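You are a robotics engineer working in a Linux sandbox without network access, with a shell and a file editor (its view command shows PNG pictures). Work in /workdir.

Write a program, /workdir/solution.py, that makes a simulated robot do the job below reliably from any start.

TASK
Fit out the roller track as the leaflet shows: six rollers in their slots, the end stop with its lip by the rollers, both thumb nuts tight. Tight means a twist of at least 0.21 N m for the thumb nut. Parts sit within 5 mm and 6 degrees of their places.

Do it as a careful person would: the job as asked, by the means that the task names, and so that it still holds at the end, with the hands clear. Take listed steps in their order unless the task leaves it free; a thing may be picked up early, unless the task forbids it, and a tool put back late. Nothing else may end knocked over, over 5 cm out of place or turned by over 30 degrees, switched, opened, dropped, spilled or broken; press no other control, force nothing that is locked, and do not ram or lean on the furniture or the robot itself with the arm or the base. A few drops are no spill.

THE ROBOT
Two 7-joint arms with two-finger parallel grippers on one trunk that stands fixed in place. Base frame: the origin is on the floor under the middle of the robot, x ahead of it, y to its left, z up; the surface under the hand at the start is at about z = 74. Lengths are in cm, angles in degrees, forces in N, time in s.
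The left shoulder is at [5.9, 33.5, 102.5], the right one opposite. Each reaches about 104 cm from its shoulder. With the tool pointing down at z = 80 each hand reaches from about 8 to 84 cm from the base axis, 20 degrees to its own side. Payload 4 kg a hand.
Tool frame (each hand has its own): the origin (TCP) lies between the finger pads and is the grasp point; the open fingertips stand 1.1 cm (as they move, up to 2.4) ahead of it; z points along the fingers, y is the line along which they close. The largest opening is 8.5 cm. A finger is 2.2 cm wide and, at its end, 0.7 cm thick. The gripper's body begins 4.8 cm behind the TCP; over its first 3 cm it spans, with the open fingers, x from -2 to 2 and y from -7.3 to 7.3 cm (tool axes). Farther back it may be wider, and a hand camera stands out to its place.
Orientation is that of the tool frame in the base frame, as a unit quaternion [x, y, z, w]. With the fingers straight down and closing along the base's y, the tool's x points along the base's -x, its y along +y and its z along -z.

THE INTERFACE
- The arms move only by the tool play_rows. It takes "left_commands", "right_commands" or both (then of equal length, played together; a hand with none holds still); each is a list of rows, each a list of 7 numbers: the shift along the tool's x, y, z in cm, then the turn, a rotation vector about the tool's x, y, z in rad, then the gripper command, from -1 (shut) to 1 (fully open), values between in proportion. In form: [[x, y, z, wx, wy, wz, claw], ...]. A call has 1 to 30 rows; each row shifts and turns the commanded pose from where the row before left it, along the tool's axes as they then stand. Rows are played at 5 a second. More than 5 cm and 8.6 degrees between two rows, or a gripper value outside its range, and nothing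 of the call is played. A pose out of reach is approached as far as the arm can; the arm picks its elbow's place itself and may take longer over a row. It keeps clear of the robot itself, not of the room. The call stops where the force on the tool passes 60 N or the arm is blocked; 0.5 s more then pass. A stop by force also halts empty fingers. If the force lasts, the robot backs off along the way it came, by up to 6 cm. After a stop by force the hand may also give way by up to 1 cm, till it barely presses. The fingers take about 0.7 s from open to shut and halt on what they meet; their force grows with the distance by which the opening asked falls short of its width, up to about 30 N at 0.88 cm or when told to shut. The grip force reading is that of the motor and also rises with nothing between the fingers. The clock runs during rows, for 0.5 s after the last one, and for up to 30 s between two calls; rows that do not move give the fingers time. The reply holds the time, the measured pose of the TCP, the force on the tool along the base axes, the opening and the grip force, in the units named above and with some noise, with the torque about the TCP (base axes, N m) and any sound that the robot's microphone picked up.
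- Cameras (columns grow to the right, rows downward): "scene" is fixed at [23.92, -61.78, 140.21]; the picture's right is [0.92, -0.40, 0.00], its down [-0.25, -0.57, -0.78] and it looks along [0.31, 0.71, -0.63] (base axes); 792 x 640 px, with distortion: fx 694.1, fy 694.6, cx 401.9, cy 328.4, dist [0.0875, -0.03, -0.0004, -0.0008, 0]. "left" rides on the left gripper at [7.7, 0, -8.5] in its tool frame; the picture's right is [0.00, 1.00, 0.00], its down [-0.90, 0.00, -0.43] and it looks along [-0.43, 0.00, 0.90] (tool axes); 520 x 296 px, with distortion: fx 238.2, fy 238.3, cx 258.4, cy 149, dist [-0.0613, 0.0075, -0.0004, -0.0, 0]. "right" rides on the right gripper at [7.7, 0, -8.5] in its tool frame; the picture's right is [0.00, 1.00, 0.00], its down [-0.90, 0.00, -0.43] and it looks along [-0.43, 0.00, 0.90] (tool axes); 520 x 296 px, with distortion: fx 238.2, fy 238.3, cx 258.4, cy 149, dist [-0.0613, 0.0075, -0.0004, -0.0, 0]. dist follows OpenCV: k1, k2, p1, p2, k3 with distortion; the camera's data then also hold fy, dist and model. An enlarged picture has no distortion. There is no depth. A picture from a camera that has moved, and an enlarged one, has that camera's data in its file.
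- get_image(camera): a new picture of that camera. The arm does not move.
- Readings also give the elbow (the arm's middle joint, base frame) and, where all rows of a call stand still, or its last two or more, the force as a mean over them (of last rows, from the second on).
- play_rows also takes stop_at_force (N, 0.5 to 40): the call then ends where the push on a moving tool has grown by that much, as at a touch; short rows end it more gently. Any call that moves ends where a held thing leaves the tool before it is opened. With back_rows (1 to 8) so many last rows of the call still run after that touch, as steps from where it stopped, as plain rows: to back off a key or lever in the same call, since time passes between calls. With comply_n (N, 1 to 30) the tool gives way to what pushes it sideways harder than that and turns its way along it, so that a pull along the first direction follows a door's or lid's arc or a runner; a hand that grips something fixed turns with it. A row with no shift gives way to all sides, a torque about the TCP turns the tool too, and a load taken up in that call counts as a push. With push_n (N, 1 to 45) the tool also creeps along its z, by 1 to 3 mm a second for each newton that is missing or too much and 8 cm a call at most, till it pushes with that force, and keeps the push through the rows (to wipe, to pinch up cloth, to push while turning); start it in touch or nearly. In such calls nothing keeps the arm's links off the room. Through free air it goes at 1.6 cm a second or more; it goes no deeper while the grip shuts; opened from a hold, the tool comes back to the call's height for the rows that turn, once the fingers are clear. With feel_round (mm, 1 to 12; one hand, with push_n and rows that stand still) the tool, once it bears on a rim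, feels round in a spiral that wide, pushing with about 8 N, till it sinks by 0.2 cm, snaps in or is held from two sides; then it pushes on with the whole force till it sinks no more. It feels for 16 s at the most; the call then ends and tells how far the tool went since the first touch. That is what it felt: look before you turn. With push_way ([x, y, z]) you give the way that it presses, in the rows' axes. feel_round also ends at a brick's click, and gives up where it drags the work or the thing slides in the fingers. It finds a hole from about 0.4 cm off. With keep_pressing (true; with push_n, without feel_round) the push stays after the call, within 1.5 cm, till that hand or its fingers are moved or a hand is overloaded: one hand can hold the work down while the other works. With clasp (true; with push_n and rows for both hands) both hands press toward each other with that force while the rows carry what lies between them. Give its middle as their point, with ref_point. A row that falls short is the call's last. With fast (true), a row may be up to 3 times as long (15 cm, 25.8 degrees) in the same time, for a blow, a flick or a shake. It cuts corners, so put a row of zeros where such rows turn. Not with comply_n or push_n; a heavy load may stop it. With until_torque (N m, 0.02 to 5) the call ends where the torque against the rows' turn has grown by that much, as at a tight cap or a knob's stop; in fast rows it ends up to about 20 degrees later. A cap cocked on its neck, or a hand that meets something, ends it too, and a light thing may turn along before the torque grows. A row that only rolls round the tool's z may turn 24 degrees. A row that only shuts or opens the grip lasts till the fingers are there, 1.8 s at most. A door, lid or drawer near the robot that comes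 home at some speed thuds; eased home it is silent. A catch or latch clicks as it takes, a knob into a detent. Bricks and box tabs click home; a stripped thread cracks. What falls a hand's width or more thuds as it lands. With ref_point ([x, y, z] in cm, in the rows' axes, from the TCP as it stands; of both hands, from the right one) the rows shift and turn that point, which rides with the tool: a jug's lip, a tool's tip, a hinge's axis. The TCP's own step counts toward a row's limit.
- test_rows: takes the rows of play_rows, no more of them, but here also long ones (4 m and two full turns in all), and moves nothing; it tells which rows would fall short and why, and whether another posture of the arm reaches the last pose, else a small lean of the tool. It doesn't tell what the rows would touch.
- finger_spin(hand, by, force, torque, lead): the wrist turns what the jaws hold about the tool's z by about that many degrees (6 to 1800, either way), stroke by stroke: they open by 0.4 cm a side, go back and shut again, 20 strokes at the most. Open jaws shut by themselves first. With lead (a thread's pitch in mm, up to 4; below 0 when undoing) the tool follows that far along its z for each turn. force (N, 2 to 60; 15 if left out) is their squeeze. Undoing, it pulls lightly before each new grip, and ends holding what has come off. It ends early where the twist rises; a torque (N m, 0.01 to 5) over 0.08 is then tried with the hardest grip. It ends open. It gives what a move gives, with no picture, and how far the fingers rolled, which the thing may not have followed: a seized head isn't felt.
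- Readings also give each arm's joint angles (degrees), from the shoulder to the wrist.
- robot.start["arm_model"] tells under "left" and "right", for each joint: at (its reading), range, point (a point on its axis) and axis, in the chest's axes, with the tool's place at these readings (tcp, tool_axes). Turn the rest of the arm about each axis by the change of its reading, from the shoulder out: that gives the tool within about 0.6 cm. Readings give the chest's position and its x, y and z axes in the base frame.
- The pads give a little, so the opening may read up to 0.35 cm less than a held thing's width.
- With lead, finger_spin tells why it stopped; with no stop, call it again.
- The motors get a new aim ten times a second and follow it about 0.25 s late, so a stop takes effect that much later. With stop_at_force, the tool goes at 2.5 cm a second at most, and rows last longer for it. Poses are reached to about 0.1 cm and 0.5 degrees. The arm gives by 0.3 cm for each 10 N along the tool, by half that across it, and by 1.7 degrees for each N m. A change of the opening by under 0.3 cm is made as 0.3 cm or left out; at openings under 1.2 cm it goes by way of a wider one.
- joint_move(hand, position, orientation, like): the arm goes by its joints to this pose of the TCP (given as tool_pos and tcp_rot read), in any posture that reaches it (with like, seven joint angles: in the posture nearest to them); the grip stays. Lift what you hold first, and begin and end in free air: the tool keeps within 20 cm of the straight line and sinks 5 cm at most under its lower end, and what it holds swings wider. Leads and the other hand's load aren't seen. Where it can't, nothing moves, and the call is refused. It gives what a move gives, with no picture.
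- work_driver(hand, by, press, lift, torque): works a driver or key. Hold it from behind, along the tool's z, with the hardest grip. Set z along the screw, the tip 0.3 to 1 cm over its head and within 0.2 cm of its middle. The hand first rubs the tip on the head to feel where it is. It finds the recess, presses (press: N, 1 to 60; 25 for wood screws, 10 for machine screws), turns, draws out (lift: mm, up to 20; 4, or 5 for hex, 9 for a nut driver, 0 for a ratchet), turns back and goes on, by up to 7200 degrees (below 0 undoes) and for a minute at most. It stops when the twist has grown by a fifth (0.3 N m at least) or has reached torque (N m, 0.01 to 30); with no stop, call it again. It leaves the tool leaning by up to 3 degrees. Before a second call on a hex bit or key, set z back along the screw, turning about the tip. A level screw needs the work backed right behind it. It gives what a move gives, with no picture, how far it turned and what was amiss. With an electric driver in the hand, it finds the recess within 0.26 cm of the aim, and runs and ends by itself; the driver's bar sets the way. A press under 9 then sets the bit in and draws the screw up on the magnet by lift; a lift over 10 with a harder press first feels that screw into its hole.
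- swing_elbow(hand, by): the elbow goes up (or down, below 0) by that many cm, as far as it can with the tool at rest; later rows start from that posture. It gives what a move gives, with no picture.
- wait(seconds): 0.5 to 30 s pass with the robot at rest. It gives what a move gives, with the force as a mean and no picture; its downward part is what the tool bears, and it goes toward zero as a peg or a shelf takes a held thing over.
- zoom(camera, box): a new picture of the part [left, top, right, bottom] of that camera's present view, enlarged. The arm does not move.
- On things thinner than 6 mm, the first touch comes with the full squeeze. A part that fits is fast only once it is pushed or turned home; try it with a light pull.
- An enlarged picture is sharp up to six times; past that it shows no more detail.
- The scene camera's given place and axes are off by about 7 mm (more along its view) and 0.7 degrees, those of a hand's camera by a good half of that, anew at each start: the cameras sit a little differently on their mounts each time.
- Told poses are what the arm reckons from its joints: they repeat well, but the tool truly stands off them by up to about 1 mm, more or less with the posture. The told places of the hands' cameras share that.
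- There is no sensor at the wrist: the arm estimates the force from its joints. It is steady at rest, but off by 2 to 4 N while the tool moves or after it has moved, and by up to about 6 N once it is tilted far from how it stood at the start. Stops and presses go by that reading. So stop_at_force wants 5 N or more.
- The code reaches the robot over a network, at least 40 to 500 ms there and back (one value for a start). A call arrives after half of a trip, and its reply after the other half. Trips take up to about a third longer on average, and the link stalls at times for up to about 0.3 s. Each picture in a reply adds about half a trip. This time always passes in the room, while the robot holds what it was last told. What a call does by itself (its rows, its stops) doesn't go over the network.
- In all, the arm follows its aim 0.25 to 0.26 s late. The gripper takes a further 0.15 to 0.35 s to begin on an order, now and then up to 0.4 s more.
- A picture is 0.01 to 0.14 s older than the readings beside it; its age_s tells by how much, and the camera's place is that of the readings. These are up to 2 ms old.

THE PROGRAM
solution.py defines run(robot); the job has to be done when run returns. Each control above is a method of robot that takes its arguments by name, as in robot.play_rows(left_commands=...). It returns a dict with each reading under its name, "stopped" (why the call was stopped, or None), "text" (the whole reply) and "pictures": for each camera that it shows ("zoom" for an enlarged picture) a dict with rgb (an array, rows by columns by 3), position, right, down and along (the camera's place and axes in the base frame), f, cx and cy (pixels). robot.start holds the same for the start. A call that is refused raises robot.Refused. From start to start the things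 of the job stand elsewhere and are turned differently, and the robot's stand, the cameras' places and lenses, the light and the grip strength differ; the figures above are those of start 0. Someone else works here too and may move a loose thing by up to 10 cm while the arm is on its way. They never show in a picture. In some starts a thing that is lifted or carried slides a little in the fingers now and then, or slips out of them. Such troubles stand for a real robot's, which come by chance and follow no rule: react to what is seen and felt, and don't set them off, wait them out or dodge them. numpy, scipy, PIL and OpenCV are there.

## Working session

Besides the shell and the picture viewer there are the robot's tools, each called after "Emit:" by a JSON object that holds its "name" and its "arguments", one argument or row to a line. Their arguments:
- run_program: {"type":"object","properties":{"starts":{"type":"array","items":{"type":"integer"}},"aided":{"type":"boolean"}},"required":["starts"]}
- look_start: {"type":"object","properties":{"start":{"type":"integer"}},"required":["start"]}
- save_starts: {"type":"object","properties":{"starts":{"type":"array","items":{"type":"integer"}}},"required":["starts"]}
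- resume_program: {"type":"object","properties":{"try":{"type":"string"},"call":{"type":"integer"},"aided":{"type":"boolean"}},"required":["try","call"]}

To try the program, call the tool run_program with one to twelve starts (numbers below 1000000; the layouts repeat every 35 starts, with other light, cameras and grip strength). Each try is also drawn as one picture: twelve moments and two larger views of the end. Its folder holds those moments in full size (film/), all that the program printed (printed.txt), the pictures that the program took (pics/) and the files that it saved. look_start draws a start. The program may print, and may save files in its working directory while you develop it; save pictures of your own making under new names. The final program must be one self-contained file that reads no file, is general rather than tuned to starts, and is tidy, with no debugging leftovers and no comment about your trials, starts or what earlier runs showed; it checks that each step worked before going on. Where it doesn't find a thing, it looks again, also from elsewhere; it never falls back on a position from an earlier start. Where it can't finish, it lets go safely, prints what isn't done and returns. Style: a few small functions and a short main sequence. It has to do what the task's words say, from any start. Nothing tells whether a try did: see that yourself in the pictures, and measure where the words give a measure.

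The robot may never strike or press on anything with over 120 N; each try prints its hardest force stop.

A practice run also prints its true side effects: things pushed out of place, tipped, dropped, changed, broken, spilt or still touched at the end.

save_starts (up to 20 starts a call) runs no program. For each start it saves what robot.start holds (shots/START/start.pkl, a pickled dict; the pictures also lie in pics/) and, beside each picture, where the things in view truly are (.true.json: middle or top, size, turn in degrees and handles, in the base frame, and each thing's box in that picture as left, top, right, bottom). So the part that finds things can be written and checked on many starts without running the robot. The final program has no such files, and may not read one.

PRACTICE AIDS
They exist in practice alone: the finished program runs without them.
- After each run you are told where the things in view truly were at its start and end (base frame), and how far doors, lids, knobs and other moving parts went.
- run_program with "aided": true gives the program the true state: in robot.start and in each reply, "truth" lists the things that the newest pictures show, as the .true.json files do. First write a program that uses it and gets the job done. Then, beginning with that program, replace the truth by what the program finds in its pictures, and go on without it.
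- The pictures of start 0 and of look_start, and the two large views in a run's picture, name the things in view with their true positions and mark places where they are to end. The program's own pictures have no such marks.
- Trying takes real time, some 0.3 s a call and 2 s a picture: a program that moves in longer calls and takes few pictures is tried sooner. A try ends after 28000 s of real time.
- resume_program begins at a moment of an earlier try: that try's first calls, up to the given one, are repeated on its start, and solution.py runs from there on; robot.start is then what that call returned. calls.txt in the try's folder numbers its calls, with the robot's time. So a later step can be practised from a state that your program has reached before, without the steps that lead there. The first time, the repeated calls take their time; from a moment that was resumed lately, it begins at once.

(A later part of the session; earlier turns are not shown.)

Emit:
{"name": "run_program", "arguments": {
  "starts": [220,221,222,223,224,225],
  "aided": true
}}

```text
start 220: the program ran to its end; ended at 453 s after 220 calls; force stops 0; side effects: none; picture: runs/041_start220/film.png
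truly, at the start (base frame, cm): steel roller middle [71.8, -24.8, 76.3], turned 94.0 degrees; steel roller middle [56.3, 46.8, 76.3], turned 91.0 degrees; steel roller middle [72.2, -31.0, 76.3], turned 94.0 degrees; rubber roller middle [56.4, 40.6, 76.3], turned 91.0 degrees; steel roller middle [56.5, 34.4, 76.3], turned 91.0 degrees; rubber roller middle [71.3, -18.6, 76.3], turned 94.0 degrees; end stop middle [62.0, 13.2, 76.5], turned -163.0 degrees; thumb nut middle [70.3, -1.2, 74.8], turned -127.0 degrees; thumb nut middle [63.3, -0.6, 74.8], turned 4.0 degrees; tape hub middle [55.3, -40.6, 76.4], turned 90.0 degrees; roller board middle [56.4, 40.6, 74.6], turned -89.0 degrees; roller board middle [71.8, -24.8, 74.6], turned -86.0 degrees; hub board middle [60.0, -46.0, 74.6], turned -90.0 degrees; tape hub middle [64.7, -46.0, 76.4], turned 90.0 degrees; tape hub middle [55.3, -51.4, 76.4], turned 90.0 degrees; roller track leaflet middle [86.4, 11.4, 87.3], turned -86.0 degrees
truly, at the end (base frame, cm): steel roller middle [60.1, 13.0, 78.0], turned 90.0 degrees; steel roller middle [60.1, 18.0, 78.0], turned 90.0 degrees; steel roller middle [60.1, 3.0, 78.0], turned 90.0 degrees; rubber roller middle [60.1, 8.0, 78.0], turned 90.0 degrees; steel roller middle [60.0, 23.0, 78.0], turned 90.0 degrees; rubber roller middle [60.0, -2.0, 78.0], turned 90.0 degrees; end stop middle [45.5, -6.0, 76.5], turned -180.0 degrees; thumb nut middle [70.3, -1.2, 74.8], turned -127.0 degrees; thumb nut middle [42.6, -20.9, 74.8], turned 20.0 degrees; tape hub middle [55.3, -40.6, 76.4], turned 90.0 degrees; tape hub middle [55.3, -51.4, 76.4], turned 90.0 degrees; roller board middle [56.4, 40.6, 74.6], turned -89.0 degrees; address label middle [54.5, 62.5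, 81.5], turned -90.0 degrees; hub board middle [60.0, -46.0, 74.6], turned -90.0 degrees; tape hub middle [64.7, -46.0, 76.4], turned 90.0 degrees; label feeder middle [58.6, 62.5, 77.7], turned -90.0 degrees
truly, parts that move: teal mailer right inner wall turns from 90 (shut) to 0 (open) degrees: 0 at the start, 0 to 0 on the way, 0 at the end; teal mailer right wall top turns from 90 (shut) to 0 (open) degrees: 0 at the start, 0 to 0 on the way, 0 at the end; teal mailer right lid wing turns from 90 (shut) to 0 (open) degrees: 0 at the start, 0 to 0 on the way, 0 at the end; teal mailer right back ear turns from 90 (shut) to 0 (open) degrees: 0 at the start, 0 to 0 on the way, 0 at the end; teal mailer right outer wall turns from 90 (shut) to 0 (open) degrees: -0 at the start, -0 to -0 on the way, -0 at the end
Looking again for the steel step: the hand was stopped on its way
Not done (dev end): stop, nut, nut

start 221: the program ran to its end; ended at 442 s after 197 calls; force stops 0; side effects: none; picture: runs/041_start221/film.png
truly, at the start (base frame, cm): steel roller middle [56.7, -27.7, 76.3], turned 81.0 degrees; steel roller middle [67.2, 43.1, 76.3], turned 116.0 degrees; steel roller middle [55.7, -33.8, 76.3], turned 81.0 degrees; rubber roller middle [69.8, 37.5, 76.3], turned 116.0 degrees; steel roller middle [72.5, 31.9, 76.3], turned 116.0 degrees; rubber roller middle [57.7, -21.6, 76.3], turned 81.0 degrees; end stop middle [80.2, 10.3, 76.5], turned -9.0 degrees; thumb nut middle [82.1, -9.3, 74.8], turned -128.0 degrees; thumb nut middle [69.9, -20.4, 74.8], turned -164.0 degrees; roller board middle [56.7, -27.7, 74.6], turned -99.0 degrees; tape hub middle [60.3, -45.6, 76.4], turned 90.0 degrees; tape hub middle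 [60.3, -56.4, 76.4], turned 90.0 degrees; hub board middle [65.0, -51.0, 74.6], turned -90.0 degrees; roller board middle [69.8, 37.5, 74.6], turned -64.0 degrees; tape hub middle [69.7, -51.0, 76.4], turned 90.0 degrees; address label middle [59.5, 57.5, 81.5], turned -90.0 degrees
truly, at the end (base frame, cm): steel roller middle [65.0, 8.0, 78.0], turned -90.0 degrees; steel roller middle [65.1, 18.0, 78.0], turned 90.0 degrees; steel roller middle [65.0, -2.0, 78.0], turned 90.0 degrees; rubber roller middle [65.1, -6.9, 78.0], turned 90.0 degrees; steel roller middle [65.0, 13.1, 78.0], turned 90.0 degrees; rubber roller middle [65.1, 3.1, 78.0], turned 90.0 degrees; end stop middle [80.2, 10.3, 76.5], turned -9.0 degrees; thumb nut middle [82.1, -9.3, 74.8], turned -128.0 degrees; thumb nut middle [69.9, -20.4, 74.8], turned -164.0 degrees; address label middle [59.5, 57.5, 81.5], turned -90.0 degrees; tape hub middle [60.3, -45.6, 76.4], turned 90.0 degrees; teal mailer right inner wall middle [42.3, 64.2, 74.1], turned to 0.0 degrees (shut 90.0, open 0.0); roller board middle [56.7, -27.7, 74.6], turned -99.0 degrees; tape hub middle [60.3, -56.4, 76.4], turned 90.0 degrees; teal mailer right wall top middle [42.3, 67.4, 74.1], turned to 0.0 degrees (shut 90.0, open 0.0); label feeder middle [63.6, 57.5, 77.7], turned -90.0 degrees
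truly, parts that move: teal mailer right inner wall turns from 90 (shut) to 0 (open) degrees: 0 at the start, 0 to 0 on the way, 0 at the end; teal mailer right wall top turns from 90 (shut) to 0 (open) degrees: 0 at the start, 0 to 0 on the way, 0 at the end; teal mailer right outer wall turns from 90 (shut) to 0 (open) degrees: -0 at the start, -0 to -0 on the way, -0 at the end; teal mailer right front ear turns from 90 (shut) to 0 (open) degrees: -0 at the start, -0 to -0 on the way, -0 at the end; teal mailer right back ear turns from 90 (shut) to 0 (open) degrees: 0 at the start, 0 to 0 on the way, 0 at the end
Looking again for the steel step: the hand was stopped on its way
Not done (dev end): stop, nut, nut

start 222: the program ran to its end; ended at 740 s after 283 calls; force stops 0; side effects: none; picture: runs/041_start222/film.png
truly, at the start (base frame, cm): steel roller middle [58.6, -27.5, 76.3], turned 122.0 degrees; steel roller middle [46.5, 39.2, 76.3], turned 108.0 degrees; steel roller middle [61.9, -32.8, 76.3], turned 122.0 degrees; rubber roller middle [48.4, 33.3, 76.3], turned 108.0 degrees; steel roller middle [50.3, 27.4, 76.3], turned 108.0 degrees; rubber roller middle [55.3, -22.2, 76.3], turned 122.0 degrees; end stop middle [76.9, 17.1, 76.5], turned 2.0 degrees; thumb nut middle [59.5, -5.2, 74.8], turned -69.0 degrees; thumb nut middle [74.6, -2.1, 74.8], turned -34.0 degrees; roller board middle [58.6, -27.5, 74.6], turned -58.0 degrees; tape hub middle [55.3, -45.6, 76.4], turned 90.0 degrees; roller board middle [48.4, 33.3, 74.6], turned -72.0 degrees; hub board middle [60.0, -51.0, 74.6], turned -90.0 degrees; tape hub middle [64.7, -51.0, 76.4], turned 90.0 degrees; tape hub middle [55.3, -56.4, 76.4], turned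 90.0 degrees
truly, at the end (base frame, cm): steel roller middle [60.1, 8.0, 78.0], turned 90.0 degrees; steel roller middle [60.0, 13.0, 78.0], turned 90.0 degrees; steel roller middle [60.1, -2.0, 78.0], turned 90.0 degrees; rubber roller middle [55.6, 15.3, 80.3], turned 66.0 degrees; steel roller middle [60.1, 18.0, 78.0], turned 90.0 degrees; rubber roller middle [55.4, -22.2, 76.3], turned 122.0 degrees; end stop middle [76.9, 17.1, 76.5], turned 2.0 degrees; thumb nut middle [74.6, -2.1, 74.8], turned -34.0 degrees; roller track leaflet middle [91.8, 11.2, 87.3], turned -91.0 degrees; roller board middle [48.4, 33.3, 74.6], turned -72.0 degrees; address label middle [54.5, 57.5, 81.5], turned -90.0 degrees; roller board middle [58.6, -27.5, 74.6], turned -58.0 degrees; teal mailer right inner wall middle [37.3, 64.2, 74.1], turned to 0.0 degrees (shut 90.0, open 0.0); label feeder middle [58.6, 57.5, 77.7], turned -90.0 degrees; teal mailer right wall top middle [37.3, 67.4, 74.1], turned to 0.0 degrees (shut 90.0, open 0.0); teal mailer right outer wall middle [37.3, 70.7, 74.1], turned to -0.0 degrees (shut 90.0, open 0.0)
truly, parts that move: teal mailer right inner wall turns from 90 (shut) to 0 (open) degrees: 0 at the start, 0 to 0 on the way, 0 at the end; teal mailer right wall top turns from 90 (shut) to 0 (open) degrees: 0 at the start, 0 to 0 on the way, 0 at the end; teal mailer right outer wall turns from 90 (shut) to 0 (open) degrees: -0 at the start, -0 to -0 on the way, -0 at the end; teal mailer right back ear turns from 90 (shut) to 0 (open) degrees: 0 at the start, 0 to 0 on the way, 0 at the end
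Looking again for the rubber step: the hand was stopped on its way
Looking again for the rubber step: no such part is in sight and within reach
Looking again for the rubber step: no such part is in sight and within reach
Looking again for the rubber step: no such part is in sight and within reach
Looking again for the rubber step: no such part is in sight and within reach
Looking again for the rubber step: no such part is in sight and within reach
nt call last):
  File "solution.py", line 1137, in run
    _run(LOG)
    ~~~~^^^^^
  File "solution.py", line 1018, in run
    job.fit_part(place)
    ~~~~~~~~~~~~^^^^^^^
  File "solution.py", line 1061, in _fit_part
    return _fit_part0(job, place)
  File "solution.py", line 1005, in fit_part
    if self.bring(place):
       ~~~~~~~~~~^^^^^^^
  File "solution.py", line 1118, in _limited
    if j.setbacks >= 6 or LOG.n > 260 + _LIMIT: raise RuntimeError('too many setbacks')
                                                ^^^^^^^^^^^^^^^^^^^^^^^^^^^^^^^^^^^^^^^
RuntimeError: too many setbacks

start 223: the program ran to its end; ended at 717 s after 264 calls; force stops 0; side effects: none; picture: runs/041_start223/film.png
truly, at the start (base frame, cm): steel roller middle [56.8, -34.0, 76.3], turned 83.0 degrees; steel roller middle [65.0, 37.4, 76.3], turned 128.0 degrees; steel roller middle [56.0, -40.2, 76.3], turned 83.0 degrees; rubber roller middle [68.9, 32.5, 76.3], turned 128.0 degrees; steel roller middle [72.7, 27.6, 76.3], turned 128.0 degrees; rubber roller middle [57.5, -27.9, 76.3], turned 83.0 degrees; end stop middle [80.5, 7.4, 76.5], turned -2.0 degrees; thumb nut middle [79.8, -15.2, 74.8], turned 79.0 degrees; thumb nut middle [66.6, -4.1, 74.8], turned 160.0 degrees; roller board middle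 [68.9, 32.5, 74.6], turned -52.0 degrees; roller board middle [56.8, -34.0, 74.6], turned -97.0 degrees; address label middle [59.5, 52.5, 81.5], turned -90.0 degrees; label feeder middle [63.6, 52.5, 77.7], turned -90.0 degrees
truly, at the end (base frame, cm): steel roller middle [64.2, -9.7, 77.2], turned 132.0 degrees; steel roller middle [65.1, 13.0, 78.0], turned 90.0 degrees; steel roller middle [56.0, -40.2, 76.3], turned 83.0 degrees; rubber roller middle [68.9, 32.5, 76.3], turned 128.0 degrees; steel roller middle [65.1, 8.0, 78.0], turned 90.0 degrees; rubber roller middle [57.5, -27.9, 76.3], turned 83.0 degrees; end stop middle [80.5, 7.4, 76.5], turned -2.0 degrees; thumb nut middle [79.8, -15.2, 74.8], turned 79.0 degrees; thumb nut middle [50.6, -18.8, 74.8], turned 145.0 degrees; roller track leaflet middle [95.4, -7.4, 87.3], turned -87.0 degrees; address label middle [59.5, 52.5, 81.5], turned -90.0 degrees; teal mailer right inner wall middle [42.3, 59.2, 74.1], turned to 0.0 degrees (shut 90.0, open 0.0); teal mailer right wall top middle [42.3, 62.4, 74.1], turned to 0.0 degrees (shut 90.0, open 0.0); teal mailer right outer wall middle [42.3, 65.7, 74.1], turned to -0.0 degrees (shut 90.0, open 0.0); label feeder middle [63.6, 52.5, 77.7], turned -90.0 degrees; teal mailer right front ear middle [33.8, 66.5, 74.1], turned to -0.0 degrees (shut 90.0, open 0.0)
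truly, parts that move: teal mailer right back ear turns from 90 (shut) to 0 (open) degrees: 0 at the start, 0 to 0 on the way, 0 at the end; teal mailer right inner wall turns from 90 (shut) to 0 (open) degrees: 0 at the start, 0 to 0 on the way, 0 at the end; teal mailer right wall top turns from 90 (shut) to 0 (open) degrees: 0 at the start, 0 to 0 on the way, 0 at the end; teal mailer right outer wall turns from 90 (shut) to 0 (open) degrees: -0 at the start, -0 to -0 on the way, -0 at the end; teal mailer right front ear turns from 90 (shut) to 0 (open) degrees: -0 at the start, -0 to -0 on the way, -0 at the end
Looking again for the steel step: the hand was stopped on its way
Looking again for the steel step: the part is not where it was
Looking again for the steel step: the part is not where it was
Looking again for the steel step: the part is not where it was
Looking again for the steel step: the part is not where it was
Looking again for the steel step: the part is not where it was
nt call last):
  File "solution.py", line 1137, in run
    _run(LOG)
    ~~~~^^^^^
  File "solution.py", line 1018, in run
    job.fit_part(place)
    ~~~~~~~~~~~~^^^^^^^
  File "solution.py", line 1061, in _fit_part
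    return _fit_part0(job, place)
  File "solution.py", line 1005, in fit_part
    if self.bring(place):
       ~~~~~~~~~~^^^^^^^
  File "solution.py", line 1118, in _limited
    if j.setbacks >= 6 or LOG.n > 260 + _LIMIT: raise RuntimeError('too many setbacks')
                                                ^^^^^^^^^^^^^^^^^^^^^^^^^^^^^^^^^^^^^^^
RuntimeError: too many setbacks

start 224: the program ran to its end; ended at 441 s after 200 calls; force stops 0; side effects: none; picture: runs/041_start224/film.png
truly, at the start (base frame, cm): steel roller middle [67.7, -28.7, 76.3], turned 110.0 degrees; steel roller middle [54.0, 38.2, 76.3], turned 92.0 degrees; steel roller middle [69.9, -34.5, 76.3], turned 110.0 degrees; rubber roller middle [54.2, 32.0, 76.3], turned 92.0 degrees; steel roller middle [54.4, 25.8, 76.3], turned 92.0 degrees; rubber roller middle [65.5, -22.8, 76.3], turned 110.0 degrees; end stop middle [76.2, 29.3, 76.5], turned -167.0 degrees; thumb nut middle [66.9, -3.9, 74.8], turned -144.0 degrees; thumb nut middle [78.6, -10.5, 74.8], turned 106.0 degrees; roller board middle [54.2, 32.0, 74.6], turned -88.0 degrees; roller board middle [67.7, -28.7, 74.6], turned -70.0 degrees; tape hub middle [60.3, -45.6, 76.4], turned 90.0 degrees; address label middle [59.5, 57.5, 81.5], turned -90.0 degrees; label feeder middle [63.6, 57.5, 77.7], turned -90.0 degrees; hub board middle [65.0, -51.0, 74.6], turned -90.0 degrees; tape hub middle [69.7, -51.0, 76.4], turned 90.0 degrees
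truly, at the end (base frame, cm): steel roller middle [65.0, 8.0, 78.0], turned 90.0 degrees; steel roller middle [65.0, 13.1, 78.0], turned 90.0 degrees; steel roller middle [65.1, -2.0, 78.0], turned 90.0 degrees; rubber roller middle [65.0, 3.1, 78.0], turned 90.0 degrees; steel roller middle [64.9, 18.1, 78.0], turned 90.0 degrees; rubber roller middle [65.0, -6.9, 78.0], turned 90.0 degrees; end stop middle [76.2, 29.3, 76.5], turned -167.0 degrees; thumb nut middle [50.5, -16.7, 74.8], turned -160.0 degrees; thumb nut middle [78.6, -10.5, 74.8], turned 106.0 degrees; roller board middle [54.2, 32.1, 74.6], turned -88.0 degrees; address label middle [59.5, 57.5, 81.5], turned -90.0 degrees; tape hub middle [60.3, -45.6, 76.4], turned 90.0 degrees; tape hub middle [60.3, -56.4, 76.4], turned 90.0 degrees; label feeder middle [63.6, 57.5, 77.7], turned -90.0 degrees; hub board middle [65.0, -51.0, 74.6], turned -90.0 degrees; teal mailer right front ear middle [33.8, 71.5, 74.1], turned to -0.0 degrees (shut 90.0, open 0.0)
truly, parts that move: teal mailer right inner wall turns from 90 (shut) to 0 (open) degrees: 0 at the start, 0 to 0 on the way, 0 at the end; teal mailer right wall top turns from 90 (shut) to 0 (open) degrees: 0 at the start, 0 to 0 on the way, 0 at the end; teal mailer right outer wall turns from 90 (shut) to 0 (open) degrees: -0 at the start, -0 to -0 on the way, -0 at the end; teal mailer right front ear turns from 90 (shut) to 0 (open) degrees: -0 at the start, -0 to -0 on the way, -0 at the end; teal mailer right back ear turns from 90 (shut) to 0 (open) degrees: 0 at the start, 0 to 0 on the way, 0 at the end
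Looking again for the rubber step: the hand was stopped on its way
Not done (dev end): stop, nut, nut

start 225: the program ran to its end; ended at 652 s after 243 calls; force stops 0; side effects: none; picture: runs/041_start225/film.png
truly, at the start (base frame, cm): steel roller middle [53.5, -17.8, 76.3], turned 74.0 degrees; steel roller middle [55.4, 53.8, 76.3], turned 97.0 degrees; steel roller middle [51.9, -23.8, 76.3], turned 74.0 degrees; rubber roller middle [56.2, 47.6, 76.3], turned 97.0 degrees; steel roller middle [56.9, 41.5, 76.3], turned 97.0 degrees; rubber roller middle [55.2, -11.9, 76.3], turned 74.0 degrees; end stop middle [74.5, 29.2, 76.5], turned -168.0 degrees; thumb nut middle [75.1, 11.6, 74.8], turned -140.0 degrees; thumb nut middle [74.7, 4.1, 74.8], turned -127.0 degrees; roller board middle [56.2, 47.6, 74.6], turned -83.0 degrees; roller board middle [53.5, -17.8, 74.6], turned -106.0 degrees; address label middle [54.6, 67.5, 81.5], turned -90.0 degrees; tape hub middle [55.3, -35.6, 76.4], turned 90.0 degrees; label feeder middle [58.6, 67.5, 77.7], turned -90.0 degrees
truly, at the end (base frame, cm): steel roller middle [60.1, 18.0, 78.0], turned 90.0 degrees; steel roller middle [60.0, 23.0, 78.0], turned 90.0 degrees; steel roller middle [60.2, 8.0, 78.0], turned -90.0 degrees; rubber roller middle [60.0, 13.0, 78.0], turned 90.0 degrees; steel roller middle [60.1, 28.0, 78.0], turned 90.0 degrees; rubber roller middle [60.0, 3.0, 78.0], turned 90.0 degrees; end stop middle [74.5, 29.2, 76.5], turned -168.0 degrees; thumb nut middle [75.1, 11.6, 74.8], turned -140.0 degrees; thumb nut middle [74.7, 4.1, 74.8], turned -127.0 degrees; tape hub middle [55.3, -46.4, 76.4], turned 90.0 degrees; tape hub middle [55.3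, -35.6, 76.4], turned 90.0 degrees; roller board middle [56.2, 47.7, 74.6], turned -83.0 degrees; hub board middle [60.0, -41.0, 74.6], turned -90.0 degrees; address label middle [54.6, 67.5, 81.5], turned -90.0 degrees; tape hub middle [64.7, -41.0, 76.4], turned 90.0 degrees; triple tape dispenser middle [61.5, -62.0, 78.6], turned -90.0 degrees
truly, parts that move: teal mailer right inner wall turns from 90 (shut) to 0 (open) degrees: 0 at the start, 0 to 0 on the way, 0 at the end; teal mailer right wall top turns from 90 (shut) to 0 (open) degrees: 0 at the start, 0 to 0 on the way, 0 at the end; teal mailer right lid wing turns from 90 (shut) to 0 (open) degrees: 0 at the start, 0 to 0 on the way, 0 at the end; teal mailer right back ear turns from 90 (shut) to 0 (open) degrees: 0 at the start, 0 to 0 on the way, 0 at the end
Looking again for the steel step: the hand was stopped on its way
Looking again for the steel step: the part is not where it was
Looking again for the steel step: the part is not where it was
Not done (dev end): stop, nut, nut
```

```bash
cd /workdir && for s in 222 223 225; do grep -A200 DROP runs/041_start$s/log.txt | grep -v " > " | sed -E "s/ +/ /g; s/\[ /[/g; s/ \]/]/g" | grep -v "survey track" | cut -c1-230 | head -14; echo; done
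```

```text
[138] DROP rubber row 8 of 16 hand [-1.42 20.08 14.45]
[138] SETBACK in travel the hand was stopped on its way
[138] SETBACK in set_down the hand was stopped on its way
[163] loose rubber [55.3 -22.3 76.2 31.8 -0.1] rubber [5.640e+01 1.620e+01 7.630e+01 1.762e+02 1.000e-01] stop [77. 17. 74. 92.3 0.] nut [74.6 -2.2 74.8 0. 0.] nut [45.6 -17. 74.8 0. 0.]
[163] SETBACK in next_move no such part is in sight and within reach
[187] loose rubber [55.3 -22.3 76.2 31.8 -0.] rubber [55.5 15.3 79.4 2. 0.] stop [76.9 17.1 74. 92.3 0.] nut [74.6 -2.2 74.8 0. 0.] nut [45.6 -17. 74.8 0. 0.]
[187] SETBACK in next_move no such part is in sight and within reach
[211] loose rubber [55.3 -22.3 76.2 31.8 -0.] rubber [5.720e+01 1.670e+01 7.630e+01 1.748e+02 -1.000e-01] stop [76.9 17. 74. 92.2 0.] nut [74.6 -2.2 74.8 0. 0.] nut [45.6 -17. 74.7 0. 0.]
[211] SETBACK in next_move no such part is in sight and within reach
[235] loose rubber [55.3 -22.3 76.2 31.8 -0.] rubber [54.9 15.3 79.4 3. 0.] stop [76.9 17.2 74. 92.7 0.] nut [74.6 -2.1 74.8 0. 0.] nut [45.6 -17. 74.8 0. 0.]
[235] SETBACK in next_move no such part is in sight and within reach
[259] loose rubber [55.4 -22.2 76.3 31.6 0.] rubber [53. 15.9 76.3 9.9 0.] stop [76.9 17.1 73.9 92.3 0.] nut [74.6 -2.2 74.7 0. 0.] nut [45.6 -17. 74.8 0. 0.]
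[259] SETBACK in next_move no such part is in sight and within reach
[283] loose rubber [55.3 -22.3 76.3 31.8 -0.] rubber [5.610e+01 1.710e+01 7.630e+01 1.748e+02 1.000e-01] stop [76.9 17.2 73.9 91.9 0.] nut [74.5 -2.1 74.8 0. 0.] nut [45.6 -17. 74.8 0. 0.]

[98] DROP steel row 9 of 17 hand [-0.93 18.09 14.69]
[98] SETBACK in travel the hand was stopped on its way
[98] SETBACK in set_down the hand was stopped on its way
[124] loose steel [5.600e+01 -4.030e+01 7.630e+01 1.724e+02 1.000e-01] steel [63.8 -9.6 76.3 29.3 0.] rubber [5.760e+01 -2.800e+01 7.630e+01 1.728e+02 1.000e-01] rubber [68.9 32.5 76.3 38.2 0.1] stop [80.6 7.4 74. 88. 0.] nut [79.
[124] PLAN steel right final cost 14.3 take [64. -10. 78. -151. 4. -7.] give [65. 3. 80. 180. -0. -8.]
[127] measure steel [63.39 -11.2 76.26 33.27 -0.01 0.] sh 0.39 [0.33 0.39] ERR [-0.81 -1.5 -0.94] -8.7 true [64.2, -9.7, 77.2] tilt 106
[127] SETBACK in pick the part is not where it was
[152] loose steel [55.9 -40.3 76.2 172.3 -0.] steel [64.5 -10.3 76.3 47.4 -0.] rubber [57.5 -27.9 76.3 172.9 0.] rubber [68.8 32.5 76.3 38. 0.] stop [80.5 7.3 73.9 88. 0.] nut [79.8 -15.4 74.8 0. 0.] nut [50.5 -18.9 74.7 0. 0.]
[152] PLAN steel right final cost 14.9 take [64. -10. 78. -133. 0. -0.] give [65. 3. 80. 180. 0. 0.]
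[155] measure steel [64.59 -10.63 76.31 45.41 0.01 0.] sh 0.31 [0.31 0.31] ERR [0.39 -0.93 -0.89] 3.4 true [64.2, -9.7, 77.2] tilt 106
[155] SETBACK in pick the part is not where it was
[180] loose steel [56. -40.2 76.3 171.9 -0.] steel [64.5 -10.3 76.3 47.2 -0.] rubber [5.760e+01 -2.800e+01 7.620e+01 1.729e+02 1.000e-01] rubber [68.9 32.5 76.3 38.2 0.] stop [80.6 7.3 74. 88. 0.] nut [79.8 -15.4 74.8 0. 0.] nut [
[180] PLAN steel right final cost 14.5 take [64. -10. 78. -133. 3. -3.] give [65. 3. 80. 180. -0. -4.]
[183] measure steel [62.92 -10.65 76.33 41. 0.03 0.] sh 0.35 [0.32 0.35] ERR [-1.28 -0.95 -0.87] -1.0 true [64.2, -9.7, 77.2] tilt 106

[98] DROP steel row 10 of 16 hand [-0.02 11.79 14.55]
[98] SETBACK in travel the hand was stopped on its way
[98] SETBACK in set_down the hand was stopped on its way
[124] loose steel [59.2 2.7 76.3 20.7 0.] rubber [55.2 -11.8 76.3 164.2 0.] rubber [56.1 47.7 76.3 7.2 -0.] stop [74.5 29.3 73.9 -78.3 0.] nut [74.9 11.6 74.8 0. 0.] nut [74.7 4.3 74.8 0. 0.]
[124] PLAN steel left final cost 14.4 take [59. 3. 78. -159. -4. -6.] give [60. 8. 80. 180. -0. -4.]
[128] measure steel [59.12 2.84 76.33 22. 0.06 -0.] sh 0.37 [0.37 0.31] ERR [-0.38 0.34 -0.97] 10.0 true [59.5, 2.5, 77.3] tilt 107
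[128] SETBACK in pick the part is not where it was
[153] loose steel [59.2 2.8 76.3 19.7 0.] rubber [55.2 -11.9 76.3 164.2 0.] rubber [56.2 47.6 76.3 7. -0.] stop [74.5 29.3 73.9 -78.3 0.] nut [75. 11.7 74.8 0. 0.] nut [74.8 4.1 74.8 0. 0.]
[153] PLAN steel left final cost 14.7 take [59. 3. 78. -160. -4. -6.] give [60. 8. 80. 180. -0. -4.]
[157] measure steel [59.1 2.87 76.32 21.94 0.04 0.] sh 0.35 [0.35 0.34] ERR [-0.4 0.37 -0.98] 9.9 true [59.5, 2.5, 77.3] tilt 107
[157] SETBACK in pick the part is not where it was
[182] loose steel [58.8 1.3 76.3 35.5 -0.] rubber [56.1 47.7 76.3 6.7 -0.] rubber [55.2 -11.8 76.3 164.1 -0.] stop [74.5 29.3 73.9 -78.4 -0.] nut [75. 11.7 74.8 0. 0.] nut [74.7 4.2 74.8 0. 0.]
[182] PLAN steel left final cost 27.8 take [59. 2. 78. 32. -28. 10.] give [59. 8. 80. 180. -0. -24.]
[186] measure steel [58.49 1.38 76.28 33.13 -0.03 0.] sh 0.46 [0.46 0.43] ERR [-1.01 -1.12 -1.02] 21.1 true [59.5, 2.5, 77.3] tilt 107
```

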